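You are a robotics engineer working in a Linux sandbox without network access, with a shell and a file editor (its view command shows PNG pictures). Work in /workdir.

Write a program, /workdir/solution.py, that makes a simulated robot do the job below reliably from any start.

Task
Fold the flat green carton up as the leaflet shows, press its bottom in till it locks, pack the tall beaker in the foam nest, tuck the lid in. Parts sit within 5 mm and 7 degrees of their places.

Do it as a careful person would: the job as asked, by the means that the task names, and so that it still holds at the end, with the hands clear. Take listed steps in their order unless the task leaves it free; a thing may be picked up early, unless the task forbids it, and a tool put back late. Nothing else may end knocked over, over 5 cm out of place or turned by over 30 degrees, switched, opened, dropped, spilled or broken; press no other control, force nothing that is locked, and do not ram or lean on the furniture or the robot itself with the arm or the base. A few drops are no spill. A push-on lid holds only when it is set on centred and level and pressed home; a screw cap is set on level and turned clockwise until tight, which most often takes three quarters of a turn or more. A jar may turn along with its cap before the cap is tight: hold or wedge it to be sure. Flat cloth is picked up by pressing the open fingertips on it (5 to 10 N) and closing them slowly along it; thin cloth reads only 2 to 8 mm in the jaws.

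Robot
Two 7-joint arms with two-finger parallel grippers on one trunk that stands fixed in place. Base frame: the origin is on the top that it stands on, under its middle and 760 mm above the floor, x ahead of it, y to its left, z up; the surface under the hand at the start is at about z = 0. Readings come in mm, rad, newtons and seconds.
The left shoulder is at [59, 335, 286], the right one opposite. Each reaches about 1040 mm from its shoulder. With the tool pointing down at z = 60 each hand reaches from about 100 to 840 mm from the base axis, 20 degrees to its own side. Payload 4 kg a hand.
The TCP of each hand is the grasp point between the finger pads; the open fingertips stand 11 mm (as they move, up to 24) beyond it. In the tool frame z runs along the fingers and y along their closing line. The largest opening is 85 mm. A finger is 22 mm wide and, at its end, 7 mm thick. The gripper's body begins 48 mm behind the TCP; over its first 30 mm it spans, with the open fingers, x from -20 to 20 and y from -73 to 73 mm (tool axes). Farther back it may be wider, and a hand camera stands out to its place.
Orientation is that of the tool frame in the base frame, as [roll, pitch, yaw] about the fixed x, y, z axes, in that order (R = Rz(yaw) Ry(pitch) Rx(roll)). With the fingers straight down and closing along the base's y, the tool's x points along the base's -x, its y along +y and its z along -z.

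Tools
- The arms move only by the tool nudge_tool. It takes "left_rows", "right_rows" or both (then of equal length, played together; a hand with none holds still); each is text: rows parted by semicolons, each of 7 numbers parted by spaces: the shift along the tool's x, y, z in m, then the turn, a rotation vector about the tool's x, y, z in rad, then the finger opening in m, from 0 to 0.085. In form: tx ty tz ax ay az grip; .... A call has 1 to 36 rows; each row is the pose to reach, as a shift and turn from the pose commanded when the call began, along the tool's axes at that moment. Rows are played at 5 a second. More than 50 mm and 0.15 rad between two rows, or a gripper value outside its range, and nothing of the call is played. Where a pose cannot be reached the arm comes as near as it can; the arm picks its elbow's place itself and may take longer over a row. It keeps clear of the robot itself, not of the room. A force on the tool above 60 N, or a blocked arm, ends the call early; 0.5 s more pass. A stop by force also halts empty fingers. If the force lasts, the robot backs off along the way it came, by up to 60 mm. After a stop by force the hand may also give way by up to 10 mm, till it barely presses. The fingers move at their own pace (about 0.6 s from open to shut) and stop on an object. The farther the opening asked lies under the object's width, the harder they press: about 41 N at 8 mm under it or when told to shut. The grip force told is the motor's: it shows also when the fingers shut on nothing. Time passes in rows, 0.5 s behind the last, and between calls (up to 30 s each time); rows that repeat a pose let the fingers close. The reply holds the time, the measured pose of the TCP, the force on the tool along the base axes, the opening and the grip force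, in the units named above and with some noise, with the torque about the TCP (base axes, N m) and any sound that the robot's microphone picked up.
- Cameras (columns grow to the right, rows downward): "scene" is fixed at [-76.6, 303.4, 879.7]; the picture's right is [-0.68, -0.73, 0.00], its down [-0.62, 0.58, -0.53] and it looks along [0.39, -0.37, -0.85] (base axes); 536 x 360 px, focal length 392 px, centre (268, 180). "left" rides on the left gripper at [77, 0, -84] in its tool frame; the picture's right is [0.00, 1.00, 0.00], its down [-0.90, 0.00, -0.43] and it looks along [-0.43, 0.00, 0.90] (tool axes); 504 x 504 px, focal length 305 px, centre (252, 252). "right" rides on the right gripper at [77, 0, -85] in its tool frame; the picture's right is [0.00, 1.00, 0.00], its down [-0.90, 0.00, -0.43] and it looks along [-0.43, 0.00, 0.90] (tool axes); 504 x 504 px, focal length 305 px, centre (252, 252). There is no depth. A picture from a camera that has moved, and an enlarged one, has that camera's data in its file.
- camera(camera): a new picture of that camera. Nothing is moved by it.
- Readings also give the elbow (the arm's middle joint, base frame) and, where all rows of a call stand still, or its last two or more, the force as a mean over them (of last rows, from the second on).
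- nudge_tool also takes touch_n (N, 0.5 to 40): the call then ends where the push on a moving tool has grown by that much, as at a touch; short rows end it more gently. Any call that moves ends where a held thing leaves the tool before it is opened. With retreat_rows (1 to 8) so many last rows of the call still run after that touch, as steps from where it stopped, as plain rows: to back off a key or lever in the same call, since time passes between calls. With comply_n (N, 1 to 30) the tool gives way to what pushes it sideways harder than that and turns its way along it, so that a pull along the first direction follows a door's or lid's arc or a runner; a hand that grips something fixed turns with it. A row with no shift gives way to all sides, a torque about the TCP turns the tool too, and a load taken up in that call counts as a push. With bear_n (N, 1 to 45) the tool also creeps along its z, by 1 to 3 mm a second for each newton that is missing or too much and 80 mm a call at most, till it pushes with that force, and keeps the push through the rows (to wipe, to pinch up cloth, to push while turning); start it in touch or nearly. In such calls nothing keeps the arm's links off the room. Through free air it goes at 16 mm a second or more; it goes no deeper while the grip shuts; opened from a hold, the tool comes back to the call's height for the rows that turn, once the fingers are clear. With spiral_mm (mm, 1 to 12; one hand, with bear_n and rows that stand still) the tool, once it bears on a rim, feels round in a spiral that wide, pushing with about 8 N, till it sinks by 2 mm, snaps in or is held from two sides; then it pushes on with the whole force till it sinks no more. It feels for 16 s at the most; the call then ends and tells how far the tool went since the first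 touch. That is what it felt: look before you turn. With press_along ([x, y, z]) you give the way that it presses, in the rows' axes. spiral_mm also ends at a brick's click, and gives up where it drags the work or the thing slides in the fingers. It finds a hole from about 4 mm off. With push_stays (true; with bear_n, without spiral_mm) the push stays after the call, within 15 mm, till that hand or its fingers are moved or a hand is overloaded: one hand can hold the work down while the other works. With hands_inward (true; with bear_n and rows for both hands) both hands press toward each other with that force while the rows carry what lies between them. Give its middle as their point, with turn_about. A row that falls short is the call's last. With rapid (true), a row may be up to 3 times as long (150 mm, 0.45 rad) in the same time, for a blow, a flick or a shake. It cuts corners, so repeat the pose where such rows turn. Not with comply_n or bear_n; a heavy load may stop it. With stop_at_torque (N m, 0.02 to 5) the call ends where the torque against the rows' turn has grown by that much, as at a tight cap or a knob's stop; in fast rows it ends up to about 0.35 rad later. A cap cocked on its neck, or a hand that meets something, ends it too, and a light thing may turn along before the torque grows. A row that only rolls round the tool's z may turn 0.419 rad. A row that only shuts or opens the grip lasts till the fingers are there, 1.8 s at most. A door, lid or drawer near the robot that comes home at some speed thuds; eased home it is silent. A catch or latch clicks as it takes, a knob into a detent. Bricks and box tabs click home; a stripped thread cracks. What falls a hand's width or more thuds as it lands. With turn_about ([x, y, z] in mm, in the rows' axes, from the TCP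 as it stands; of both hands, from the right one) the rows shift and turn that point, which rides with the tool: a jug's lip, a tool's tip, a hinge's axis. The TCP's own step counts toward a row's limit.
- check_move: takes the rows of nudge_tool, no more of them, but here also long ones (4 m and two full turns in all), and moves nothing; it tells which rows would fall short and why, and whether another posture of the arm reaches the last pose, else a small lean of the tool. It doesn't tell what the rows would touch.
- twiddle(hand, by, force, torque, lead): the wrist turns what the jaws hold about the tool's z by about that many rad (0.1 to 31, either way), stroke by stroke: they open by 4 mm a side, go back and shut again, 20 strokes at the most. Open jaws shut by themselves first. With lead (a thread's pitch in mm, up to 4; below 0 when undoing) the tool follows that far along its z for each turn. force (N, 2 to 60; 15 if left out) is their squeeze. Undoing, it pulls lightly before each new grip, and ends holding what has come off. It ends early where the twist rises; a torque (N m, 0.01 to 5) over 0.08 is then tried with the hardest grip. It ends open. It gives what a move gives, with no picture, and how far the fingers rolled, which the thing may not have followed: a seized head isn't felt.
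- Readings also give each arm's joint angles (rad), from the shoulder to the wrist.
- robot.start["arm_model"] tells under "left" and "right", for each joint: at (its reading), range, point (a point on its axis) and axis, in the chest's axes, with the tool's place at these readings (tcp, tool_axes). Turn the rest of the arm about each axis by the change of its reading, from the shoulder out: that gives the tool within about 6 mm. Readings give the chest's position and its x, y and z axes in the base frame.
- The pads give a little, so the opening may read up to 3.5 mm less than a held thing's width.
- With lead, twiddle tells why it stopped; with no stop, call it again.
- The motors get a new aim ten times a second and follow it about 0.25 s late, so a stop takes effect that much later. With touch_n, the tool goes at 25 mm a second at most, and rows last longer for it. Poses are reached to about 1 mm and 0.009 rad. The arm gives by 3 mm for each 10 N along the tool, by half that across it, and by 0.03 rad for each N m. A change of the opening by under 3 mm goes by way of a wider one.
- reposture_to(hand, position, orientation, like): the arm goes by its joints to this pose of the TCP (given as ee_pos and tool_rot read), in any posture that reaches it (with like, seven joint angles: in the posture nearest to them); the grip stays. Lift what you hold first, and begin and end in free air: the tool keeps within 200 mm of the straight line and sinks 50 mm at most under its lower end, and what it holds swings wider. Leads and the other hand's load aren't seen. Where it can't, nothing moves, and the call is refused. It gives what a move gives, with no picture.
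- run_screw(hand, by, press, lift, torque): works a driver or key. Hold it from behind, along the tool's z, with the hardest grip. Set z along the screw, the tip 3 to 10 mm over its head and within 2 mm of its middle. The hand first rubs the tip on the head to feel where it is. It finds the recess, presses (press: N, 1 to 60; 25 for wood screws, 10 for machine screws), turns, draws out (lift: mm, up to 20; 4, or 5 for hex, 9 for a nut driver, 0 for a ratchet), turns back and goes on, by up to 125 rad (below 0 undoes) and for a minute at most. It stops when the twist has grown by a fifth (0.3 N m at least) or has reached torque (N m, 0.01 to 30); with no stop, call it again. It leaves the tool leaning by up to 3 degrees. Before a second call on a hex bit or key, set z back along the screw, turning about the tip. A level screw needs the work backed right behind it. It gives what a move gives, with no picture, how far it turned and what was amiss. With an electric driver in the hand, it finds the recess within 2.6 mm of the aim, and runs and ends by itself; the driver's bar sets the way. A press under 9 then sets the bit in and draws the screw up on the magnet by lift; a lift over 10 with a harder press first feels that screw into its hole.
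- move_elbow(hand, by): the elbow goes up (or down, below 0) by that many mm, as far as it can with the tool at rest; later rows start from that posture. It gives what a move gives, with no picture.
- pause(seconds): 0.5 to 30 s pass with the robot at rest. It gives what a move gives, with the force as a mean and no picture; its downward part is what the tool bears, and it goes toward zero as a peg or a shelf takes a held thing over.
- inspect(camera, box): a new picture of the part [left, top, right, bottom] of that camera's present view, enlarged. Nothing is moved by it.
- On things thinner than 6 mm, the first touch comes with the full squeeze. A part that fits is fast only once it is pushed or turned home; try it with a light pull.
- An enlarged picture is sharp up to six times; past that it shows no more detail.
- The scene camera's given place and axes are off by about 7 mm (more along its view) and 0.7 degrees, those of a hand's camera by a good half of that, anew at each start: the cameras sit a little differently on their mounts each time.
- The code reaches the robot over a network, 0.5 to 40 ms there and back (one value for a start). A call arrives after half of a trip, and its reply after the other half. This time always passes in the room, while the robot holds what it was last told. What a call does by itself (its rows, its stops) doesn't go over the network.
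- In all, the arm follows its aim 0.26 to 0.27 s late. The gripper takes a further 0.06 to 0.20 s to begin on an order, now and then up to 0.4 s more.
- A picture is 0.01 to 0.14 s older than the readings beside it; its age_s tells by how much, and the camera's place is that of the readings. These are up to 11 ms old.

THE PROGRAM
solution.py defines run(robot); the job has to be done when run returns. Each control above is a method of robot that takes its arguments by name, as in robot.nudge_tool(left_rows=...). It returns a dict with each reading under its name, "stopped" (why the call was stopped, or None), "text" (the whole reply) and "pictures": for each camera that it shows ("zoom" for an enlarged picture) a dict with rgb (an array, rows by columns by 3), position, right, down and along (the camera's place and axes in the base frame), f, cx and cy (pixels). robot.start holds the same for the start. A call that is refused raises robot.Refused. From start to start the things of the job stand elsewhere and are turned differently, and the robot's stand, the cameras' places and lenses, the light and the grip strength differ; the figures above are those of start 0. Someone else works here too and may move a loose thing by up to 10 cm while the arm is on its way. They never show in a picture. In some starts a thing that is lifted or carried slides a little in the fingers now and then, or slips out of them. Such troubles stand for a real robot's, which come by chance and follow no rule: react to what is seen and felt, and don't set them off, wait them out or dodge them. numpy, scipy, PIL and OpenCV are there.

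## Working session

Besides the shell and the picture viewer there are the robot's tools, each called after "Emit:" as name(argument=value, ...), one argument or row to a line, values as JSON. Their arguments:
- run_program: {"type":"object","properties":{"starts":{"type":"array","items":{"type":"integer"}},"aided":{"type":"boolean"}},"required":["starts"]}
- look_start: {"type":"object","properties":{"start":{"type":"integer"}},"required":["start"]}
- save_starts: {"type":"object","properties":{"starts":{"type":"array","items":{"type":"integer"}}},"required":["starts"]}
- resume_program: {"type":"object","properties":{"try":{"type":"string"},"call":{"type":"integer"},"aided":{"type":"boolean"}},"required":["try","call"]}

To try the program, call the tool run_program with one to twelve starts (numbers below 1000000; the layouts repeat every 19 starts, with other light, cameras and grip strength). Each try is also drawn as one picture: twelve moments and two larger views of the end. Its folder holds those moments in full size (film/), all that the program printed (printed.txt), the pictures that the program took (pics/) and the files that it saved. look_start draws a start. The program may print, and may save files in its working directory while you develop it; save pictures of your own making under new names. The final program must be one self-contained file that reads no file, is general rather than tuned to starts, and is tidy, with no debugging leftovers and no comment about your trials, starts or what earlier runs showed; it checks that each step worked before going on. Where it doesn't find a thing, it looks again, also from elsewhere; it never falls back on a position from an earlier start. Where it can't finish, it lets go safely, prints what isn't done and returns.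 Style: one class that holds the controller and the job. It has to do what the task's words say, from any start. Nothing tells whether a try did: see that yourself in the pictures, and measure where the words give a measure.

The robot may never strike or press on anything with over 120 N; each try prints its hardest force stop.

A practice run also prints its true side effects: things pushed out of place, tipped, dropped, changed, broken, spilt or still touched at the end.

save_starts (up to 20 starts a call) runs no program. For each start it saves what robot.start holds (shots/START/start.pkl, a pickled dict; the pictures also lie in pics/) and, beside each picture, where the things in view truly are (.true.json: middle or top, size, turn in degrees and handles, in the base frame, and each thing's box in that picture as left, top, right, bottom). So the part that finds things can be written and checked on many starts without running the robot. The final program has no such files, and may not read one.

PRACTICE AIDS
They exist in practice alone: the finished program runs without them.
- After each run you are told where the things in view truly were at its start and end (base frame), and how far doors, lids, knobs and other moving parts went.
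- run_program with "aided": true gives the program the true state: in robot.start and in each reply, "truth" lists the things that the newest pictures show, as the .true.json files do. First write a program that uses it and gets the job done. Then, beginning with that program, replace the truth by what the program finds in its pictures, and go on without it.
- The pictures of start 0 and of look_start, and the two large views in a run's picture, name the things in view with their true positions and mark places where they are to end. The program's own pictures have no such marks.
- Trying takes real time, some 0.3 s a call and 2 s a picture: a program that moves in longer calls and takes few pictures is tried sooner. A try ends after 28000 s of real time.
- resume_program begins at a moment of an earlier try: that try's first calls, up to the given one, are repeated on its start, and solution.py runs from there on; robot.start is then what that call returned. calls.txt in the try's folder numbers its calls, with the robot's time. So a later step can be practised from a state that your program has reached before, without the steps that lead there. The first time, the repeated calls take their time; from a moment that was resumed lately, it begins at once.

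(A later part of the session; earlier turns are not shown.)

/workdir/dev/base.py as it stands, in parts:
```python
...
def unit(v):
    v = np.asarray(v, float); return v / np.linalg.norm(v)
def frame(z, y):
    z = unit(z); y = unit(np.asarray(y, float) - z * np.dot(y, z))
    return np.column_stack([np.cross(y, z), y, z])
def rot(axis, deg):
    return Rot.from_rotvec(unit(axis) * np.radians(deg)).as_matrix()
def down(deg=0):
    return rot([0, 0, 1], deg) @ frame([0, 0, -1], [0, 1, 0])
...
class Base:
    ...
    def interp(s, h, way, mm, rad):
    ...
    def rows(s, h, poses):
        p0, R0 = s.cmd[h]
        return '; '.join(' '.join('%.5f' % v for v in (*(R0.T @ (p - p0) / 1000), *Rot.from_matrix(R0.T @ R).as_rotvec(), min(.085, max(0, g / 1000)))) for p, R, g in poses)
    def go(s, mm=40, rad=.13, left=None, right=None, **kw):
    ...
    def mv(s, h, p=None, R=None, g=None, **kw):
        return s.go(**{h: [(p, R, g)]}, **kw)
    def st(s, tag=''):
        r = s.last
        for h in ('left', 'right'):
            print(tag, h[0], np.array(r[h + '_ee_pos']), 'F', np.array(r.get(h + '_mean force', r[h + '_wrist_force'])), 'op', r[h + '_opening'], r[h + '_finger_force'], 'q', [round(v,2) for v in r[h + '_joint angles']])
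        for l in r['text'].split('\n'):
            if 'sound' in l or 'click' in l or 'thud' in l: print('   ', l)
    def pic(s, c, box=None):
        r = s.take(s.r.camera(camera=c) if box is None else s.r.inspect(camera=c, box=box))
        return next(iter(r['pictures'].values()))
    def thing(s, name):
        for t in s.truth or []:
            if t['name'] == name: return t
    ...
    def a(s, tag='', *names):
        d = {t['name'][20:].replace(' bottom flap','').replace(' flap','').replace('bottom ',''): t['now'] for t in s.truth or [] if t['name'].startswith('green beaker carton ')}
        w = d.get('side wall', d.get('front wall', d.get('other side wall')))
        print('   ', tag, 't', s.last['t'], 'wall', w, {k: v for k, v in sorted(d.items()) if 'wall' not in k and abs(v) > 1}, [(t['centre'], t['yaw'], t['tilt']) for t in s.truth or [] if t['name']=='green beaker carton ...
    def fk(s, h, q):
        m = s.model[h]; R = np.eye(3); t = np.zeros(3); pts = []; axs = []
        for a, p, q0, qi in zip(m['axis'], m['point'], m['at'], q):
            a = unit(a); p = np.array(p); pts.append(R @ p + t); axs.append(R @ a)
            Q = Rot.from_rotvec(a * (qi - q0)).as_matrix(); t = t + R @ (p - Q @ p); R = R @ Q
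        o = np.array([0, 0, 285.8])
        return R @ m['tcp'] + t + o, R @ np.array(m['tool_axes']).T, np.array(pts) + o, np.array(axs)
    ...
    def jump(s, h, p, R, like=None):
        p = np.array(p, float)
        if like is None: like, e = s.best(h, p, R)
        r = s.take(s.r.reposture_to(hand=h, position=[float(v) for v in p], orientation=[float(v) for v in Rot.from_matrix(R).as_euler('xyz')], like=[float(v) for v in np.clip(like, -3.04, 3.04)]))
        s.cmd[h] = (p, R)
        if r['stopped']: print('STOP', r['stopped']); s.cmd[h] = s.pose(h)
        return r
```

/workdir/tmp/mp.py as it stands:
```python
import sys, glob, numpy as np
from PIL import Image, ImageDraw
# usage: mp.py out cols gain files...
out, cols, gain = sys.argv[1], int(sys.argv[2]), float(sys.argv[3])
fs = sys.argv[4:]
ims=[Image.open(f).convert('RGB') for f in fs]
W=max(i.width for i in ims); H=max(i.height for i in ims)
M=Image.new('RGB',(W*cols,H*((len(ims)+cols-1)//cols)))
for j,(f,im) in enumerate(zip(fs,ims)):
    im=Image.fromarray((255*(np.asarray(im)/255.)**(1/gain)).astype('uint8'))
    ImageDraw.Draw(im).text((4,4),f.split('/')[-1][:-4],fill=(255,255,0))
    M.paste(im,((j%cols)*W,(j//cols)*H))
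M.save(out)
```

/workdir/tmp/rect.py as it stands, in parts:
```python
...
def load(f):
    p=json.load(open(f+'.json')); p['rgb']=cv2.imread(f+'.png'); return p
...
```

Emit:
run_program(
  starts=[0],
  aided=true,
)

```text
start 0: the program ran to its end; ended at 18 s after 15 calls; force stops 0; side effects: beaker carton yoke is still touched; picture: runs/008_start0/film.png
truly, at the start (base frame, mm): green beaker carton middle [248.0, 69.0, 0.0], turned 44.0 degrees; foam nest middle [198.0, -94.0, 32.0], turned -68.0 degrees; tall beaker middle [344.0, -71.0, 54.0], turned -138.0 degrees; tuck flap middle [557.0, 163.0, 235.0], turned to 63.0 degrees (shut 90.0, open 0.0); front wall middle [561.0, 163.0, 178.0], turned to 89.9 degrees (shut 0.0, open 90.0); lid middle [610.0, 163.0, 242.0], turned to 87.2 degrees (shut 90.0, open -15.0); other side wall middle [611.0, 217.0, 180.0], turned to 89.9 degrees (shut 0.0, open 90.0); tuck flap middle [563.0, 167.0, 111.0], turned to 58.0 degrees (shut 90.0, open 0.0); notched bottom flap middle [591.0, 163.0, 122.0], turned to 89.9 degrees (shut 90.0, open 0.0); tuck flap middle [570.0, 285.0, 133.0], turned to 86.0 degrees (shut 90.0, open 0.0); second dust flap middle [613.0, 81.0, 242.0], turned to 80.0 degrees (shut 90.0, open 0.0); other side wall middle [616.0, 101.0, 179.0], turned to 89.9 degrees (shut 0.0, open 90.0); first dust flap middle [614.0, -106.0, 242.0], turned to 80.0 degrees (shut 90.0, open 0.0); tuck flap middle [572.0, -71.0, 270.0], turned to 78.0 degrees (shut 90.0, open 0.0); tuck flap middle [570.0, 46.0, 267.0], turned to 87.0 degrees (shut 90.0, open 0.0); lid middle [617.0, 167.0, 120.0], turned to 90.1 degrees (shut 90.0, open -15.0)
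truly, at the end (base frame, mm): green beaker carton middle [372.0, 183.0, 162.0], turned 107.0 degrees; foam nest middle [198.0, -94.0, 32.0], turned -68.0 degrees; tall beaker middle [344.0, -71.0, 54.0], turned -138.0 degrees; green beaker carton notched bottom flap middle [420.0, 112.0, 260.0], turned to 6.5 degrees (shut 90.0, open 0.0); green beaker carton front wall middle [365.0, 177.0, 259.0], turned to 4.0 degrees (shut 90.0, open 4.0); green beaker carton side wall middle [369.0, 182.0, 264.0], turned to 4.0 degrees (shut 90.0, open 4.0); green beaker carton bottom tongue flap middle [424.0, 115.0, 163.0], turned to -0.0 degrees (shut 90.0, open 0.0); tuck flap middle [570.0, 46.0, 267.0], turned to 87.0 degrees (shut 90.0, open 0.0); green beaker carton second hooked bottom flap middle [416.0, 119.0, 142.0], turned to 0.0 degrees (shut 90.0, open 0.0); tuck flap middle [557.0, 163.0, 235.0], turned to 63.0 degrees (shut 90.0, open 0.0); green beaker carton other side wall middle [368.0, 179.0, 157.0], turned to 4.0 degrees (shut 90.0, open 4.0); front wall middle [566.0, 46.0, 178.0], turned to 89.9 degrees (shut 0.0, open 90.0); second dust flap middle [613.0, 81.0, 242.0], turned to 80.0 degrees (shut 90.0, open 0.0); green beaker carton first dust flap middle [320.0, 244.0, 267.0], turned to 0.0 degrees (shut 90.0, open 0.0); lid middle [619.0, 46.0, 258.0], turned to 68.5 degrees (shut 90.0, open -15.0); front wall middle [561.0, 163.0, 178.0], turned to 89.9 degrees (shut 0.0, open 90.0)
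truly, parts that move: tuck flap turns from 90 (shut) to 0 (open) degrees: 63 at the start, 63 to 63 on the way, 63 at the end; front wall turns from 0 (shut) to 90 (open) degrees: 89.9 at the start, 89.9 to 89.9 on the way, 89.9 at the end; lid turns from 90 (shut) to -15 (open) degrees: 87.2 at the start, 87.2 to 87.2 on the way, 87.2 at the end; other side wall turns from 0 (shut) to 90 (open) degrees: 89.9 at the start, 89.9 to 89.9 on the way, 89.9 at the end; tuck flap turns from 90 (shut) to 0 (open) degrees: 58 at the start, 58 to 58 on the way, 58 at the end; notched bottom flap turns from 90 (shut) to 0 (open) degrees: 89.9 at the start, 89.8 to 89.9 on the way, 89.8 at the end; tuck flap turns from 90 (shut) to 0 (open) degrees: 86 at the start, 86 to 86 on the way, 86 at the end; second dust flap turns from 90 (shut) to 0 (open) degrees: 80 at the start, 80 to 80 on the way, 80 at the end
aker carton', 'centre': [256.0, 62.0, 247.0], 'size': [107.0, 120.0, 1.0], 'yaw': 44.0, 'tilt': 18, 'foot_top_z': [228.0, 267.0]}
    {'name': 'foam nest', 'centre': [198.0, -94.0, 32.0], 'size': [103.0, 93.0, 48.0], 'yaw': -68.0, 'tilt': 0, 'foot_top_z': [8.0, 56.0]}
    {'name': 'tall beaker', 'centre': [344.0, -71.0, 54.0], 'size': [58.0, 58.0, 92.0], 'yaw': -138.0, 'tilt': 0, 'foot_top_z': [8.0, 100.0]}
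    {'name': 'green beaker carton notched bottom flap', 'centre': [378.0, 73.0, 285.0], 'handles': [[386.0, 66.0, 285.0]], 'axis': [0.71, 0.7, 0.0], 'pivot': [358.0, 94.0, 285.0], 'now': 18.7, 'shut_open': [90.0, 0.0]}
    {'name': 'green beaker carton first hooked bottom flap', 'centre': [368.0, 70.0, 277.0], 'handles': [[376.0, 50.0, 281.0]], 'axis': [-0.66, -0.73, -0.18], 'pivot': [365.0, 95.0, 274.0], 'now': -2.9, 'shut_open': [90.0, 0.0]}
    {'name': 'green beaker carton side wall', 'centre': [327.0, 134.0, 256.0], 'handles': [[327.0, 134.0, 256.0]], 'axis': [0.66, -0.68, 0.32], 'pivot': [334.0, 59.0, 267.0], 'now': 10.8, 'shut_open': [90.0, 4.0]}
    {'name': 'green beaker carton front wall', 'centre': [321.0, 132.0, 267.0], 'axis': [-0.66, 0.68, -0.32], 'pivot': [398.0, 130.0, 285.0], 'now': 10.8, 'shut_open': [90.0, 4.0]}
    {'name': 'green beaker carton bottom tongue flap', 'centre': [313.0, 4.0, 275.0], 'handles': [[322.0, -6.0, 279.0]], 'axis': [-0.71, -0.7, 0.0], 'pivot': [296.0, 22.0, 266.0], 'now': -0.0, 'shut_open': [90.0, 0.0]}
    {'name': 'green beaker carton second hooked bottom flap', 'centre': [291.0, -4.0, 280.0], 'handles': [[298.0, -25.0, 285.0]], 'axis': [0.66, 0.73, 0.18], 'pivot': [288.0, 21.0, 276.0], 'now': 0.0, 'shut_open': [90.0, 0.0]}
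    {'name': 'green beaker carton other side wall', 'centre': [250.0, 60.0, 258.0], 'axis': [0.66, -0.68, 0.32], 'pivot': [258.0, -16.0, 267.0], 'now': 10.8, 'shut_open': [90.0, 4.0]}
    {'name': 'green beaker carton first dust flap', 'centre': [276.0, 190.0, 232.0], 'handles': [[265.0, 198.0, 227.0]], 'axis': [0.66, 0.73, 0.18], 'pivot': [288.0, 175.0, 238.0], 'now': 0.0, 'shut_open': [90.0, 0.0]}
     t 16.2 wall 7.2 {'first hooked': -3.2, 'notched': 14.3} [([329.0, 137.0, 159.0], 45.0, 61)]
     t 17.9 wall 4.0 {'first hooked': -1.5, 'notched': 6.5} [([372.0, 183.0, 162.0], 107.0, 90)]
 l [427.3  80.1 299.9] F [-0.8  0.4  0.4] op 26.2 37.8 q [1.2, 0.85, -0.1, 1.72, 1.21, 1.87, 2.07]
 r [ 428.8 -228.7  329.8] F [ 0.2 -0.3 -0.1] op 85.7 0.1 q [-0.56, 0.37, -1.16, 1.56, 0.34, 1.43, 2.52]
```

```bash
cd /workdir; grep -v "^[0-9]* r \|^    {" $(ls -d runs/* | tail -1)/printed.txt | cut -c1-150
```

```text
 l [426.8  82.4  25.8] F [0.1 0.1 0. ] op 26.2 37.9 q [0.16, 0.85, -0.67, 1.85, 0.78, 0.72, 2.67]
     t 6.4 wall 4.0 {} [([249.0, 69.0, 0.0], 44.0, 0)]
    45 t 7.1 wall 4.8 {'notched': 6.4} [([250.0, 68.0, 13.0], 44.0, 6)]
    65 t 7.9 wall 6.1 {'notched': 9.8} [([252.0, 65.0, 26.0], 44.0, 9)]
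    100 t 8.6 wall 8.9 {'notched': 14.9} [([256.0, 62.0, 54.0], 44.0, 15)]
    150 t 9.5 wall 10.2 {'notched': 17.4} [([256.0, 60.0, 100.0], 44.0, 17)]
    220 t 10.5 wall 10.5 {'notched': 18.0} [([258.0, 63.0, 168.0], 44.0, 18)]
    300 t 11.4 wall 10.8 {'notched': 18.7} [([256.0, 62.0, 248.0], 44.0, 18)]
 l [426.9  81.  301.8] F [ 0.1  0.7 -0.6] op 26.2 38.4 q [-0.02, 0.5, -0.99, 1.45, 0.42, 1.41, 2.97]
     t 13.9 wall 10.8 {'first hooked': -2.9, 'notched': 18.7} [([256.0, 62.0, 247.0], 44.0, 18)]
     t 16.2 wall 7.2 {'first hooked': -3.2, 'notched': 14.3} [([329.0, 137.0, 159.0], 45.0, 61)]
     t 17.9 wall 4.0 {'first hooked': -1.5, 'notched': 6.5} [([372.0, 183.0, 162.0], 107.0, 90)]
 l [427.3  80.1 299.9] F [-0.8  0.4  0.4] op 26.2 37.8 q [1.2, 0.85, -0.1, 1.72, 1.21, 1.87, 2.07]
```

```bash
cd /workdir
cat >> dev/base.py <<'E'
    def front(s):
        f = s.thing('green beaker carton front wall'); n = s.thing('green beaker carton notched bottom flap')
        v = unit(f['axis']); u = unit(np.array(n['axis']) - v * np.dot(v, n['axis']))
        return np.array(f['centre']), np.column_stack([u, v, np.cross(u, v)])
E
cat > dev/t2.py <<'E'
def run(robot):
    b = Base(robot)
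    b.grip['left']=15
    off=np.array([-90,140,0.])
    def at(c,yaw,tilt=0):
        F=rot(Z,yaw); R=rot(F[:,0],tilt)@frame(-Z,F[:,0])
        return np.array(c)-F@off, R
    b.go(right=[((330,-400,400),)],left=[at((330,80,400),44)])
    b.go(left=[at((330,80,400),y) for y in range(44,-181,-16)],mm=49,rad=.149)
    b.go(left=[((330,110,340),at((0,0,0),180,18)[1])]); b.st(); b.a()
    b.jump('right',(390,-230,340),frame([0,1,0],[0,0,1]))
    b.mv('right',g=30)
    b.pic('right'); b.pic('scene'); b.a(); print(b.front()); b.st()
E
cat dev/base.py dev/t2.py > solution.py
```

```text
(no output)
```

Emit:
resume_program(
  try="008_start0",
  call=13,
  aided=true,
)

```text
start 0: the program ran to its end; ended at 36 s after 8 calls; force stops 0; side effects: beaker carton yoke is still touched; picture: runs/009_start0/film.png
truly, at the start (base frame, mm): green beaker carton middle [248.0, 69.0, 0.0], turned 44.0 degrees; foam nest middle [198.0, -94.0, 32.0], turned -68.0 degrees; tall beaker middle [344.0, -71.0, 54.0], turned -138.0 degrees; tuck flap middle [557.0, 163.0, 235.0], turned to 63.0 degrees (shut 90.0, open 0.0); front wall middle [561.0, 163.0, 178.0], turned to 89.9 degrees (shut 0.0, open 90.0); lid middle [610.0, 163.0, 242.0], turned to 87.2 degrees (shut 90.0, open -15.0); other side wall middle [611.0, 217.0, 180.0], turned to 89.9 degrees (shut 0.0, open 90.0); tuck flap middle [563.0, 167.0, 111.0], turned to 58.0 degrees (shut 90.0, open 0.0); notched bottom flap middle [591.0, 163.0, 122.0], turned to 89.9 degrees (shut 90.0, open 0.0); tuck flap middle [570.0, 285.0, 133.0], turned to 86.0 degrees (shut 90.0, open 0.0); second dust flap middle [613.0, 81.0, 242.0], turned to 80.0 degrees (shut 90.0, open 0.0); other side wall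 middle [616.0, 101.0, 179.0], turned to 89.9 degrees (shut 0.0, open 90.0); first dust flap middle [614.0, -106.0, 242.0], turned to 80.0 degrees (shut 90.0, open 0.0); tuck flap middle [572.0, -71.0, 270.0], turned to 78.0 degrees (shut 90.0, open 0.0); tuck flap middle [570.0, 46.0, 267.0], turned to 87.0 degrees (shut 90.0, open 0.0); lid middle [617.0, 167.0, 120.0], turned to 90.1 degrees (shut 90.0, open -15.0)
truly, at the end (base frame, mm): green beaker carton middle [172.0, 96.0, 315.0], turned 27.0 degrees; foam nest middle [198.0, -94.0, 32.0], turned -68.0 degrees; green beaker carton notched bottom flap middle [294.0, 64.0, 332.0], turned to 21.7 degrees (shut 90.0, open 0.0); green beaker carton first hooked bottom flap middle [283.0, 66.0, 325.0], turned to -4.9 degrees (shut 90.0, open 0.0); green beaker carton side wall middle [262.0, 142.0, 325.0], turned to 11.7 degrees (shut 90.0, open 4.0); green beaker carton front wall middle [257.0, 139.0, 337.0], turned to 11.7 degrees (shut 90.0, open 4.0); green beaker carton bottom tongue flap middle [210.0, 20.0, 321.0], turned to -0.0 degrees (shut 90.0, open 0.0); green beaker carton second hooked bottom flap middle [187.0, 17.0, 329.0], turned to 0.0 degrees (shut 90.0, open 0.0); green beaker carton other side wall middle [166.0, 94.0, 327.0], turned to 11.7 degrees (shut 90.0, open 4.0); green beaker carton first dust flap middle [229.0, 214.0, 320.0], turned to 0.0 degrees (shut 90.0, open 0.0); tuck flap middle [570.0, 46.0, 267.0], turned to 87.0 degrees (shut 90.0, open 0.0); green beaker carton second dust flap middle [133.0, 166.0, 323.0], turned to 0.0 degrees (shut 90.0, open 0.0); tuck flap middle [572.0, -71.0, 270.0], turned to 78.0 degrees (shut 90.0, open 0.0); tuck flap middle [557.0,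 163.0, 235.0], turned to 63.0 degrees (shut 90.0, open 0.0); green beaker carton lid middle [123.0, 193.0, 307.0], turned to -1.7 degrees (shut 90.0, open 0.0); front wall middle [566.0, 46.0, 178.0], turned to 89.9 degrees (shut 0.0, open 90.0)
truly, parts that move: tuck flap turns from 90 (shut) to 0 (open) degrees: 63 at the start, 63 to 63 on the way, 63 at the end; front wall turns from 0 (shut) to 90 (open) degrees: 89.9 at the start, 89.9 to 89.9 on the way, 89.9 at the end; lid turns from 90 (shut) to -15 (open) degrees: 87.2 at the start, 87.2 to 87.2 on the way, 87.2 at the end; other side wall turns from 0 (shut) to 90 (open) degrees: 89.9 at the start, 89.9 to 89.9 on the way, 89.9 at the end; tuck flap turns from 90 (shut) to 0 (open) degrees: 58 at the start, 58 to 58 on the way, 58 at the end; notched bottom flap turns from 90 (shut) to 0 (open) degrees: 89.9 at the start, 89.9 to 89.9 on the way, 89.9 at the end; tuck flap turns from 90 (shut) to 0 (open) degrees: 86 at the start, 86 to 86 on the way, 86 at the end; second dust flap turns from 90 (shut) to 0 (open) degrees: 80 at the start, 80 to 80 on the way, 80 at the end
  OFF left [ 232.3 -225.7   -1.4] 153.4 ['left hand out of reach, approached as far as the arm can: row 1 (row 1: joint 6, 7 at its end (1 is at the shoulder); short by 21.0 mm and 0.122 rad)']
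  OFF left [ 13.7 -56.3  -0.9] 153.6 []
 l [343.7  53.7 339.1] F [-0.3  0.2  0.5] op 26.2 38.2 q [0.21, 0.84, -1.52, 1.23, 0.73, 2.04, 2.72]
 r [ 329.5 -400.4  398.4] F [-0.8 -0.5 -0.4] op 85.7 0.0 q [-1.72, 0.37, -1.93, 1.62, 0.34, 1.65, 2.93]
     t 19.6 wall 11.6 {'first hooked': -4.4, 'lid': -1.7, 'notched': 21.1} [([171.0, 96.0, 316.0], 27.0, 3)]
     t 35.8 wall 11.7 {'first hooked': -4.9, 'lid': -1.7, 'notched': 21.7} [([172.0, 96.0, 315.0], 27.0, 4)]
(array([257., 139., 337.]), array([[ 0.9, -0.5, -0. ],
       [ 0.5,  0.9,  0.1],
       [ 0. , -0.1,  1. ]]))
 l [343.9  53.6 339. ] F [-0.1  0.  -0.3] op 26.2 38.3 q [0.21, 0.84, -1.52, 1.23, 0.73, 2.04, 2.72]
 r [ 390.1 -229.8  340. ] F [-0.1 -0.1  0.1] op 30.5 0.1 q [-0.55, 0.65, 0.03, 2.04, -1.05, 1.83, -1.95]
```

```bash
cd /workdir; D=$(ls -d runs/* | tail -1); cat $D/calls.txt | tail -8; ls $D/pics | grep png;  python3 tmp/mp.py tmp/a.png 2 1.4 $(ls $D/pics/*.png | tail -2)
```

```text
14 16.0 s nudge_tool
15 17.6 s nudge_tool
16 18.3 s nudge_tool
17 19.6 s nudge_tool
18 34.4 s reposture_to
19 35.8 s nudge_tool
20 35.8 s camera
21 35.8 s camera
025_right.png
026_scene.png
```

View /workdir/tmp/a.png

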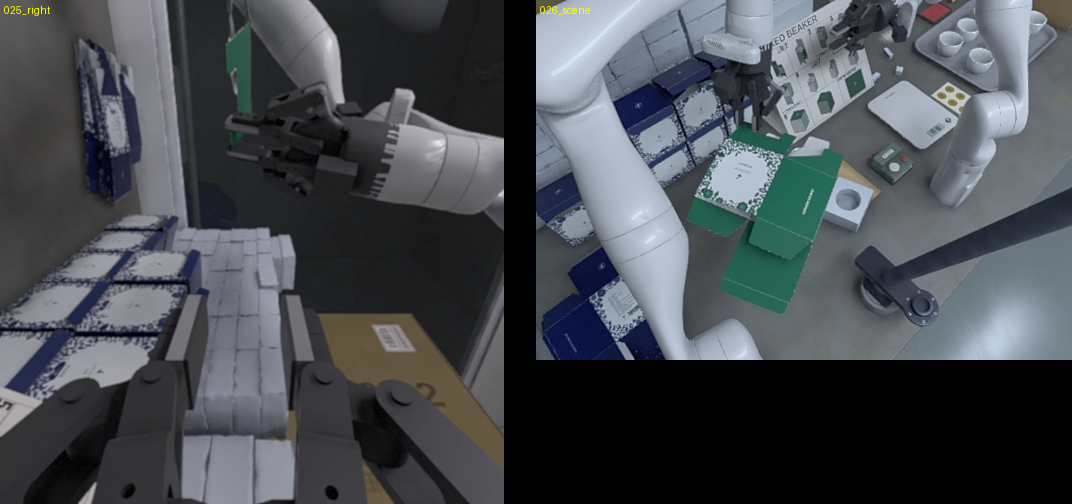

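```bash
cd /workdir
cat > dev/t2.py <<'E'
def run(robot):
    b = Base(robot)
    b.grip['left']=15
    off=np.array([-90,140,0.])
    def at(c,yaw,tilt=0):
        F=rot(Z,yaw); R=rot(F[:,0],tilt)@frame(-Z,F[:,0])
        return np.array(c)-F@off, R
    b.go(right=[((390,-330,400),down(60))],left=[at((330,80,400),44)])
    b.go(left=[at((330,80,400),y) for y in range(44,181,17)],right=[((390,-290,400),down(90),30)],mm=49,rad=.149)
    b.go(left=[((330,150,340),at((0,0,0),180,20)[1])],right=[((390,-230,340),frame([0,1,0],[0,0,1]))]); b.st(); b.a()
    b.pic('right'); b.pic('scene'); b.a(); print(b.front()); b.st()
E
cat dev/base.py dev/t2.py > solution.py
```

```text
(no output)
```

Emit:
resume_program(
  try="008_start0",
  call=13,
  aided=true,
)

```text
start 0: the program ran to its end; ended at 21 s after 5 calls; force stops 0; side effects: beaker carton yoke is still touched; picture: runs/010_start0/film.png
truly, at the start (base frame, mm): green beaker carton middle [248.0, 69.0, 0.0], turned 44.0 degrees; foam nest middle [198.0, -94.0, 32.0], turned -68.0 degrees; tall beaker middle [344.0, -71.0, 54.0], turned -138.0 degrees; tuck flap middle [557.0, 163.0, 235.0], turned to 63.0 degrees (shut 90.0, open 0.0); front wall middle [561.0, 163.0, 178.0], turned to 89.9 degrees (shut 0.0, open 90.0); lid middle [610.0, 163.0, 242.0], turned to 87.2 degrees (shut 90.0, open -15.0); other side wall middle [611.0, 217.0, 180.0], turned to 89.9 degrees (shut 0.0, open 90.0); tuck flap middle [563.0, 167.0, 111.0], turned to 58.0 degrees (shut 90.0, open 0.0); notched bottom flap middle [591.0, 163.0, 122.0], turned to 89.9 degrees (shut 90.0, open 0.0); tuck flap middle [570.0, 285.0, 133.0], turned to 86.0 degrees (shut 90.0, open 0.0); second dust flap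 middle [613.0, 81.0, 242.0], turned to 80.0 degrees (shut 90.0, open 0.0); other side wall middle [616.0, 101.0, 179.0], turned to 89.9 degrees (shut 0.0, open 90.0); first dust flap middle [614.0, -106.0, 242.0], turned to 80.0 degrees (shut 90.0, open 0.0); tuck flap middle [572.0, -71.0, 270.0], turned to 78.0 degrees (shut 90.0, open 0.0); tuck flap middle [570.0, 46.0, 267.0], turned to 87.0 degrees (shut 90.0, open 0.0); lid middle [617.0, 167.0, 120.0], turned to 90.1 degrees (shut 90.0, open -15.0)
truly, at the end (base frame, mm): green beaker carton middle [201.0, 18.0, 325.0], turned 44.0 degrees; foam nest middle [198.0, -94.0, 32.0], turned -68.0 degrees; green beaker carton notched bottom flap middle [328.0, 24.0, 336.0], turned to 20.9 degrees (shut 90.0, open 0.0); green beaker carton first hooked bottom flap middle [317.0, 23.0, 330.0], turned to -4.4 degrees (shut 90.0, open 0.0); green beaker carton side wall middle [273.0, 88.0, 334.0], turned to 11.4 degrees (shut 90.0, open 4.0); green beaker carton front wall middle [270.0, 83.0, 345.0], turned to 11.4 degrees (shut 90.0, open 4.0); green beaker carton bottom tongue flap middle [260.0, -43.0, 326.0], turned to -0.0 degrees (shut 90.0, open 0.0); green beaker carton second hooked bottom flap middle [240.0, -53.0, 334.0], turned to 0.0 degrees (shut 90.0, open 0.0); green beaker carton other side wall middle [196.0, 13.0, 336.0], turned to 11.4 degrees (shut 90.0, open 4.0); green beaker carton first dust flap middle [220.0, 147.0, 334.0], turned to 0.0 degrees (shut 90.0, open 0.0); tuck flap middle [570.0, 46.0, 267.0], turned to 87.0 degrees (shut 90.0, open 0.0); tuck flap middle [572.0, -71.0, 270.0], turned to 78.0 degrees (shut 90.0, open 0.0); green beaker carton second dust flap middle [143.0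, 72.0, 336.0], turned to 0.0 degrees (shut 90.0, open 0.0); tuck flap middle [557.0, 163.0, 235.0], turned to 63.0 degrees (shut 90.0, open 0.0); front wall middle [566.0, 46.0, 178.0], turned to 89.9 degrees (shut 0.0, open 90.0); first dust flap middle [612.0, 11.0, 242.0], turned to 80.0 degrees (shut 90.0, open 0.0)
truly, parts that move: tuck flap turns from 90 (shut) to 0 (open) degrees: 63 at the start, 63 to 63 on the way, 63 at the end; front wall turns from 0 (shut) to 90 (open) degrees: 89.9 at the start, 89.9 to 89.9 on the way, 89.9 at the end; lid turns from 90 (shut) to -15 (open) degrees: 87.2 at the start, 87.2 to 87.2 on the way, 87.2 at the end; other side wall turns from 0 (shut) to 90 (open) degrees: 89.9 at the start, 89.9 to 89.9 on the way, 89.9 at the end; tuck flap turns from 90 (shut) to 0 (open) degrees: 58 at the start, 58 to 58 on the way, 58 at the end; notched bottom flap turns from 90 (shut) to 0 (open) degrees: 89.9 at the start, 89.9 to 89.9 on the way, 89.9 at the end; tuck flap turns from 90 (shut) to 0 (open) degrees: 86 at the start, 86 to 86 on the way, 86 at the end; second dust flap turns from 90 (shut) to 0 (open) degrees: 80 at the start, 80 to 80 on the way, 80 at the end
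  OFF right [ 1.9  0.5 -3.8] 2.3 ['right hand out of reach, approached as far as the arm can: row 9 (row 9: joint 6, 7 at its end (1 is at the shoulder); short by 5.0 mm and 0.035 rad)']
  OFF left [ 251.5 -176.6    0.6] 135.7 ['right hand out of reach, approached as far as the arm can: row 1 (row 1: joint 6, 7 at its end (1 is at the shoulder); short by 8.0 mm and 0.122 rad)']
  OFF right [  1.1 -36.7  -3.9] 31.4 ['right hand out of reach, approached as far as the arm can: row 1 (row 1: joint 6, 7 at its end (1 is at the shoulder); short by 8.0 mm and 0.122 rad)']
  OFF left [  48.8 -121.     1.4] 136.0 []
  OFF right [ 34.2 -43.9  -4.7] 31.6 []
 l [378.8  29.  341.4] F [0.3 0.1 0.4] op 26.2 38.3 q [0.39, 0.71, -0.88, 0.99, 0.42, 1.97, 2.83]
 r [ 424.2 -273.9  335.3] F [ 0.   0.2 -0.4] op 30.2 0.0 q [-1.55, 1.74, -1.89, 2.34, 0.86, 0.41, 2.14]
     t 21.4 wall 11.4 {'first hooked': -4.4, 'notched': 20.9} [([201.0, 18.0, 325.0], 44.0, 1)]
     t 21.4 wall 11.4 {'first hooked': -4.4, 'notched': 20.9} [([201.0, 18.0, 325.0], 44.0, 1)]
(array([270.,  83., 345.]), array([[ 0.7, -0.7,  0. ],
       [ 0.7,  0.7,  0. ],
       [-0. , -0. ,  1. ]]))
 l [378.8  29.  341.4] F [0.3 0.1 0.4] op 26.2 38.3 q [0.39, 0.71, -0.88, 0.99, 0.42, 1.97, 2.83]
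 r [ 424.2 -273.9  335.3] F [ 0.   0.2 -0.4] op 30.2 0.0 q [-1.55, 1.74, -1.89, 2.34, 0.86, 0.41, 2.14]
```

```bash
cd /workdir; D=$(ls -d runs/* | tail -1); cat $D/calls.txt | tail -4; python3 tmp/mp.py tmp/a.png 2 1.4 $(ls $D/pics/*.png | tail -2)
```

```text
15 17.5 s nudge_tool
16 21.4 s nudge_tool
17 21.4 s camera
18 21.5 s camera
```

View /workdir/tmp/a.png

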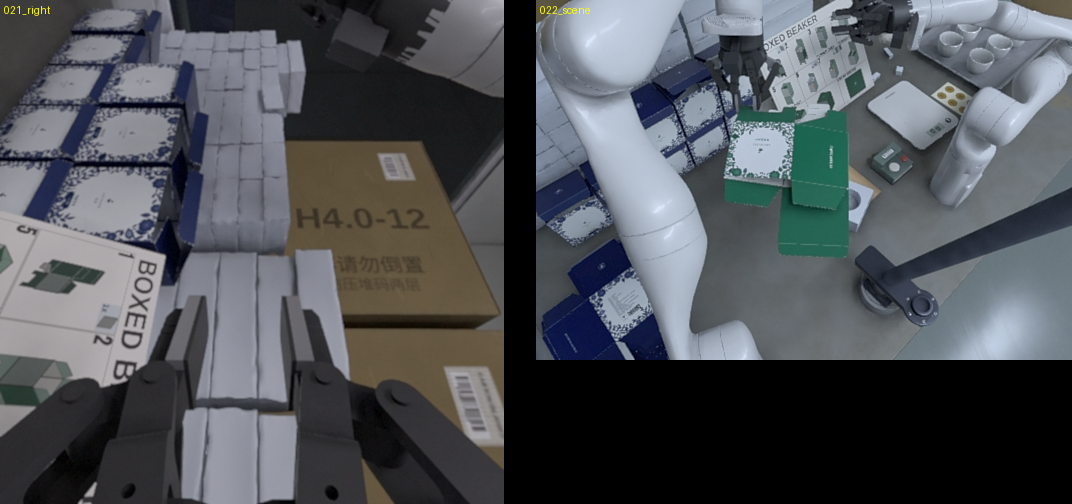

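```bash
cd /workdir
cat >> dev/base.py <<'E'
    def sim(s, h, way, q=None, show=True):
        q = s.q(h) if q is None else np.array(q, float); keep = s.cmd[h]; s.cmd[h] = s.fk(h, q)[:2]; qs = []
        for w in way:
            for p, R, g in s.interp(h, [w], 40, .13):
                for k in range(3):
                    p0, R0, pts, axs = s.fk(h, q)
                    e = np.r_[(p - p0) / 300, Rot.from_matrix(R @ R0.T).as_rotvec()]
                    J = np.vstack([np.cross(axs, p0 - pts).T / 300, axs.T])
                    q = q + J.T @ np.linalg.solve(J @ J.T + 1e-3 * np.eye(6), e)
                qs.append(q); s.cmd[h] = (p, R)
            if show: print('   sim', h, np.round(q, 2).tolist(), 'elbow', pts[3].round())
        s.cmd[h] = keep; qs = np.array(qs); lo, hi = np.array(s.model[h]['range']).T
        if show: print('   margin', np.round(np.minimum(qs - lo, hi - qs).min(0), 2).tolist())
        return q
E
cat > tmp/s.py <<'E'
import sys; sys.path.insert(0,'/workdir/dev')
from base import *
class Rb: pass
r=Rb(); r.start=pickle.load(open('/workdir/shots/0/start.pkl','rb')); b=Base(r)
E
cat tmp/s.py - > tmp/s1.py <<'E'
off=np.array([-90,140,0.])
def at(c,yaw,tilt=0):
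    F=rot(Z,yaw); R=rot(F[:,0],tilt)@frame(-Z,F[:,0])
    return np.array(c)-F@off, R
b.sim('right',[((400,-300,400),down(-90)),((400,-300,400),down(-180)),((400,-280,400),down(-260)),((390,-230,340),frame([0,1,0],[0,0,1])),((350,0,340),)],[-0.56, 0.37, -1.16, 1.56, 0.34, 1.43, 2.52])
b.sim('left',[at((330,80,400),y) for y in range(44,181,34)]+[((330,150,340),at((0,0,0),180,20)[1]),((380,130,340),frame([0,-1,0],[1,0,0]))],[-0.02, 0.5, -0.99, 1.45, 0.42, 1.41, 2.97])
E
python3 tmp/s1.py
```

```text
   sim right [-0.65, 0.12, -0.84, 1.47, 0.09, 1.59, 1.39] elbow [  92. -364.  704.]
   sim right [-0.52, 0.1, -0.68, 1.48, 0.06, 1.58, -0.16] elbow [  91. -355.  705.]
   sim right [-0.38, 0.1, -0.59, 1.47, 0.06, 1.58, -1.6] elbow [  94. -350.  705.]
   sim right [-0.79, 0.68, -0.32, 2.03, -1.0, 1.65, -2.06] elbow [ 239. -521.  615.]
   sim right [-0.34, 0.63, -0.55, 2.35, -1.62, 1.24, -1.78] elbow [ 288. -418.  628.]
   margin [2.26, 1.52, 1.92, 0.18, 1.44, 0.24, 0.62]
   sim left [0.23, 0.65, -0.92, 0.83, 0.52, 1.84, 3.06] elbow [305. 280. 624.]
   sim left [-0.03, 0.48, -0.84, 1.07, 0.36, 1.72, 2.65] elbow [252. 343. 660.]
   sim left [-0.27, 0.23, -0.75, 1.36, 0.16, 1.61, 2.3] elbow [148. 362. 696.]
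   sim left [-0.41, -0.06, -0.64, 1.61, -0.04, 1.58, 1.94] elbow [ 29. 324. 705.]
   sim left [-0.5, -0.34, -0.64, 1.75, -0.2, 1.67, 1.44] elbow [-70. 267. 681.]
   sim left [-0.5, -0.06, -0.71, 1.85, -0.4, 1.28, 1.47] elbow [ 32. 323. 706.]
   sim left [-0.55, 0.61, -0.3, 2.21, -1.22, 1.52, -0.38] elbow [262. 461. 631.]
   margin [2.5, 1.53, 2.08, 0.32, 1.83, 0.21, -0.0]
```

```bash
cd /workdir; cat > dev/t2.py <<'E'
def run(robot):
    b = Base(robot)
    b.grip['left']=15
    off=np.array([-90,140,0.])
    def at(c,yaw,tilt=0):
        F=rot(Z,yaw); R=rot(F[:,0],tilt)@frame(-Z,F[:,0])
        return np.array(c)-F@off, R
    b.go(right=[((400,-300,400),down(-90),30),((400,-300,400),down(-180))],left=[at((330,100,380),y) for y in range(61,181,17)],mm=49,rad=.149)
    b.go(left=[((350,150,340),at((0,0,0),180,20)[1])],right=[((400,-280,400),down(-260)),((390,-230,340),frame([0,1,0],[0,0,1]))],mm=49,rad=.149); b.st(); b.a()
    b.pic('right'); b.pic('scene'); b.a(); print(b.front())
    c,F=b.front(); u,v,w=F.T
    P=lambda a,bb,z: c+F@[a,bb,z]
    R=frame(-v,w)
    b.go(right=[(P(-20,200,7),R,30),(P(-20,90,7),)]); b.a()
    b.pic('right')
    b.go(right=[(P(-20,62,7),)],mm=8); b.a()
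    b.go(right=[(P(-20,62,0),None,5)]*3,mm=8); b.a()
    for vv in (50,40,30,24):
        b.go(right=[(P(-20,vv,0),)],mm=5); b.a(vv)
    for uu in (0,15,25,30,33):
        b.go(right=[(P(uu,24,0),)],mm=5); b.a(uu)
    b.go(right=[(None,None,0)]*3); b.a(); b.st(); print(b.front()[0]-c)
    b.pic('right'); b.pic('scene')
E
cat dev/base.py dev/t2.py > solution.py
```

```text
(no output)
```

Emit:
resume_program(
  try="008_start0",
  call=13,
  aided=true,
)

```text
start 0: the program ran to its end; ended at 41 s after 22 calls; force stops 0; side effects: beaker carton front is still touched; beaker carton yoke is still touched; beaker carton dust r is still touched; picture: runs/011_start0/film.png
truly, at the start (base frame, mm): green beaker carton middle [248.0, 69.0, 0.0], turned 44.0 degrees; foam nest middle [198.0, -94.0, 32.0], turned -68.0 degrees; tall beaker middle [344.0, -71.0, 54.0], turned -138.0 degrees; tuck flap middle [557.0, 163.0, 235.0], turned to 63.0 degrees (shut 90.0, open 0.0); front wall middle [561.0, 163.0, 178.0], turned to 89.9 degrees (shut 0.0, open 90.0); lid middle [610.0, 163.0, 242.0], turned to 87.2 degrees (shut 90.0, open -15.0); other side wall middle [611.0, 217.0, 180.0], turned to 89.9 degrees (shut 0.0, open 90.0); tuck flap middle [563.0, 167.0, 111.0], turned to 58.0 degrees (shut 90.0, open 0.0); notched bottom flap middle [591.0, 163.0, 122.0], turned to 89.9 degrees (shut 90.0, open 0.0); tuck flap middle [570.0, 285.0, 133.0], turned to 86.0 degrees (shut 90.0, open 0.0); second dust flap middle [613.0, 81.0, 242.0], turned to 80.0 degrees (shut 90.0, open 0.0); other side wall middle [616.0, 101.0, 179.0], turned to 89.9 degrees (shut 0.0, open 90.0); first dust flap middle [614.0, -106.0, 242.0], turned to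 80.0 degrees (shut 90.0, open 0.0); tuck flap middle [572.0, -71.0, 270.0], turned to 78.0 degrees (shut 90.0, open 0.0); tuck flap middle [570.0, 46.0, 267.0], turned to 87.0 degrees (shut 90.0, open 0.0); lid middle [617.0, 167.0, 120.0], turned to 90.1 degrees (shut 90.0, open -15.0)
truly, at the end (base frame, mm): green beaker carton middle [416.0, 36.0, 249.0], turned -180.0 degrees; foam nest middle [198.0, -94.0, 32.0], turned -68.0 degrees; tall beaker middle [344.0, -71.0, 54.0], turned -138.0 degrees; green beaker carton front wall middle [391.0, 35.0, 345.0], turned to 74.7 degrees (shut 90.0, open 4.0); green beaker carton notched bottom flap middle [390.0, 117.0, 335.0], turned to 24.0 degrees (shut 90.0, open 0.0); green beaker carton side wall middle [349.0, 34.0, 296.0], turned to 74.7 degrees (shut 90.0, open 4.0); green beaker carton first hooked bottom flap middle [352.0, 112.0, 283.0], turned to -1.2 degrees (shut 90.0, open 0.0); green beaker carton first dust flap middle [345.0, -45.0, 296.0], turned to -12.3 degrees (shut 90.0, open 0.0); green beaker carton other side wall middle [458.0, 35.0, 297.0], turned to 74.7 degrees (shut 90.0, open 4.0); green beaker carton bottom tongue flap middle [416.0, 121.0, 252.0], turned to -0.2 degrees (shut 90.0, open 0.0); green beaker carton second dust flap middle [458.0, -44.0, 298.0], turned to 0.1 degrees (shut 90.0, open 0.0); green beaker carton lid middle [417.0, -73.0, 244.0], turned to -2.4 degrees (shut 90.0, open 0.0); green beaker carton tuck flap middle [418.0, -132.0, 240.0], turned to 0.0 degrees (shut 90.0, open 0.0); tuck flap middle [570.0, 46.0, 267.0], turned to 87.0 degrees (shut 90.0, open 0.0); tuck flap middle [557.0, 163.0, 235.0], turned to 63.0 degrees (shut 90.0, open 0.0); tuck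 flap middle [572.0, -71.0, 270.0], turned to 78.0 degrees (shut 90.0, open 0.0)
truly, parts that move: tuck flap turns from 90 (shut) to 0 (open) degrees: 63 at the start, 63 to 63 on the way, 63 at the end; front wall turns from 0 (shut) to 90 (open) degrees: 89.9 at the start, 89.9 to 89.9 on the way, 89.9 at the end; lid turns from 90 (shut) to -15 (open) degrees: 87.2 at the start, 87.2 to 87.2 on the way, 87.2 at the end; other side wall turns from 0 (shut) to 90 (open) degrees: 89.9 at the start, 89.9 to 89.9 on the way, 89.9 at the end; tuck flap turns from 90 (shut) to 0 (open) degrees: 58 at the start, 58 to 58 on the way, 58 at the end; notched bottom flap turns from 90 (shut) to 0 (open) degrees: 89.9 at the start, 89.9 to 89.9 on the way, 89.9 at the end; tuck flap turns from 90 (shut) to 0 (open) degrees: 86 at the start, 86 to 86 on the way, 86 at the end; second dust flap turns from 90 (shut) to 0 (open) degrees: 80 at the start, 80 to 80 on the way, 80 at the end
 l [350.2 148.8 340.9] F [ 0.4 -0.2 -0.8] op 26.2 38.4 q [-0.47, 0.01, -0.72, 1.8, -0.34, 1.26, 1.41]
 r [ 392.7 -231.7  339.2] F [-0.8 -0.6 -0.2] op 30.4 0.0 q [-0.78, 0.68, -0.3, 2.03, -1.01, 1.66, -2.06]
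     t 25.4 wall 11.6 {'first hooked': -4.7, 'lid': -1.7, 'notched': 21.5} [([486.0, 33.0, 321.0], -180.0, 1)]
     t 25.4 wall 11.6 {'first hooked': -4.7, 'lid': -1.7, 'notched': 21.5} [([486.0, 33.0, 321.0], -180.0, 1)]
(array([391.,  34., 344.]), array([[-1.,  0.,  0.],
       [-0., -1., -0.],
       [ 0., -0.,  1.]]))
     t 27.8 wall 17.6 {'first dust': 7.4, 'first hooked': -4.1, 'lid': -3.3, 'notched': 28.8} [([483.0, 37.0, 311.0], -180.0, 6)]
     t 29.1 wall 29.9 {'first dust': 9.3, 'first hooked': -1.3, 'lid': -2.8, 'notched': 30.2} [([475.0, 40.0, 292.0], -180.0, 7)]
     t 31.1 wall 33.5 {'first dust': 6.8, 'first hooked': -1.3, 'lid': -2.5, 'notched': 27.0} [([472.0, 37.0, 290.0], -180.0, 4)]
    50 t 32.2 wall 35.8 {'first dust': 3.7, 'first hooked': -1.3, 'lid': -3.1, 'notched': 27.7} [([470.0, 38.0, 286.0], -180.0, 5)]
    40 t 33.1 wall 37.4 {'first dust': 4.3, 'first hooked': -1.3, 'lid': -3.0, 'notched': 27.1} [([468.0, 38.0, 284.0], -180.0, 4)]
    30 t 34.0 wall 39.3 {'first dust': 3.9, 'first hooked': -1.3, 'lid': -3.1, 'notched': 27.5} [([466.0, 38.0, 281.0], -180.0, 4)]
    24 t 35.0 wall 41.0 {'first dust': 3.9, 'first hooked': -1.3, 'lid': -3.0, 'notched': 27.3} [([464.0, 38.0, 279.0], -180.0, 4)]
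    0 t 36.3 wall 49.9 {'first dust': -3.2, 'first hooked': -1.3, 'lid': -2.9, 'notched': 27.4} [([454.0, 39.0, 268.0], -180.0, 4)]
    15 t 37.4 wall 55.4 {'first dust': -15.9, 'first hooked': -1.2, 'lid': -2.9, 'notched': 27.6} [([447.0, 39.0, 262.0], -180.0, 4)]
    25 t 38.4 wall 62.9 {'first dust': -17.0, 'first hooked': -1.2, 'lid': -3.1, 'notched': 26.8} [([436.0, 39.0, 256.0], -180.0, 4)]
    30 t 39.1 wall 68.8 {'first dust': -13.5, 'first hooked': -1.2, 'lid': -3.4, 'notched': 27.4} [([427.0, 40.0, 252.0], -180.0, 4)]
    33 t 39.8 wall 73.7 {'first dust': -11.0, 'first hooked': -1.2, 'lid': -3.5, 'notched': 27.5} [([419.0, 40.0, 249.0], -180.0, 4)]
     t 41.4 wall 74.7 {'first dust': -12.3, 'first hooked': -1.2, 'lid': -2.4, 'notched': 24.0} [([416.0, 36.0, 249.0], -180.0, 2)]
 l [350.  149.  339.9] F [-0.2  0.5 -1.6] op 26.2 38.4 q [-0.47, 0.01, -0.72, 1.8, -0.35, 1.26, 1.41]
 r [359.3   8.4 343.9] F [ 0.1 -0.6  1.3] op 0.8 33.3 q [-0.31, 0.65, -0.54, 2.31, -1.63, 1.25, -1.8]
[0. 1. 1.]
```

```bash
cd /workdir; D=$(ls -d runs/* | tail -1); cat $D/calls.txt | tail -4; head -12 $D/printed.txt; python3 tmp/mp.py tmp/a.png 3 1.4 $(ls $D/pics/*.png | tail -5)
```

```text
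32 39.8 s nudge_tool
33 41.4 s nudge_tool
34 41.4 s camera
35 41.4 s camera
 l [350.2 148.8 340.9] F [ 0.4 -0.2 -0.8] op 26.2 38.4 q [-0.47, 0.01, -0.72, 1.8, -0.34, 1.26, 1.41]
 r [ 392.7 -231.7  339.2] F [-0.8 -0.6 -0.2] op 30.4 0.0 q [-0.78, 0.68, -0.3, 2.03, -1.01, 1.66, -2.06]
     t 25.4 wall 11.6 {'first hooked': -4.7, 'lid': -1.7, 'notched': 21.5} [([486.0, 33.0, 321.0], -180.0, 1)]
     t 25.4 wall 11.6 {'first hooked': -4.7, 'lid': -1.7, 'notched': 21.5} [([486.0, 33.0, 321.0], -180.0, 1)]
(array([391.,  34., 344.]), array([[-1.,  0.,  0.],
       [-0., -1., -0.],
       [ 0., -0.,  1.]]))
     t 27.8 wall 17.6 {'first dust': 7.4, 'first hooked': -4.1, 'lid': -3.3, 'notched': 28.8} [([483.0, 37.0, 311.0], -180.0, 6)]
     t 29.1 wall 29.9 {'first dust': 9.3, 'first hooked': -1.3, 'lid': -2.8, 'notched': 30.2} [([475.0, 40.0, 292.0], -180.0, 7)]
     t 31.1 wall 33.5 {'first dust': 6.8, 'first hooked': -1.3, 'lid': -2.5, 'notched': 27.0} [([472.0, 37.0, 290.0], -180.0, 4)]
    50 t 32.2 wall 35.8 {'first dust': 3.7, 'first hooked': -1.3, 'lid': -3.1, 'notched': 27.7} [([470.0, 38.0, 286.0], -180.0, 5)]
    40 t 33.1 wall 37.4 {'first dust': 4.3, 'first hooked': -1.3, 'lid': -3.0, 'notched': 27.1} [([468.0, 38.0, 284.0], -180.0, 4)]
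```

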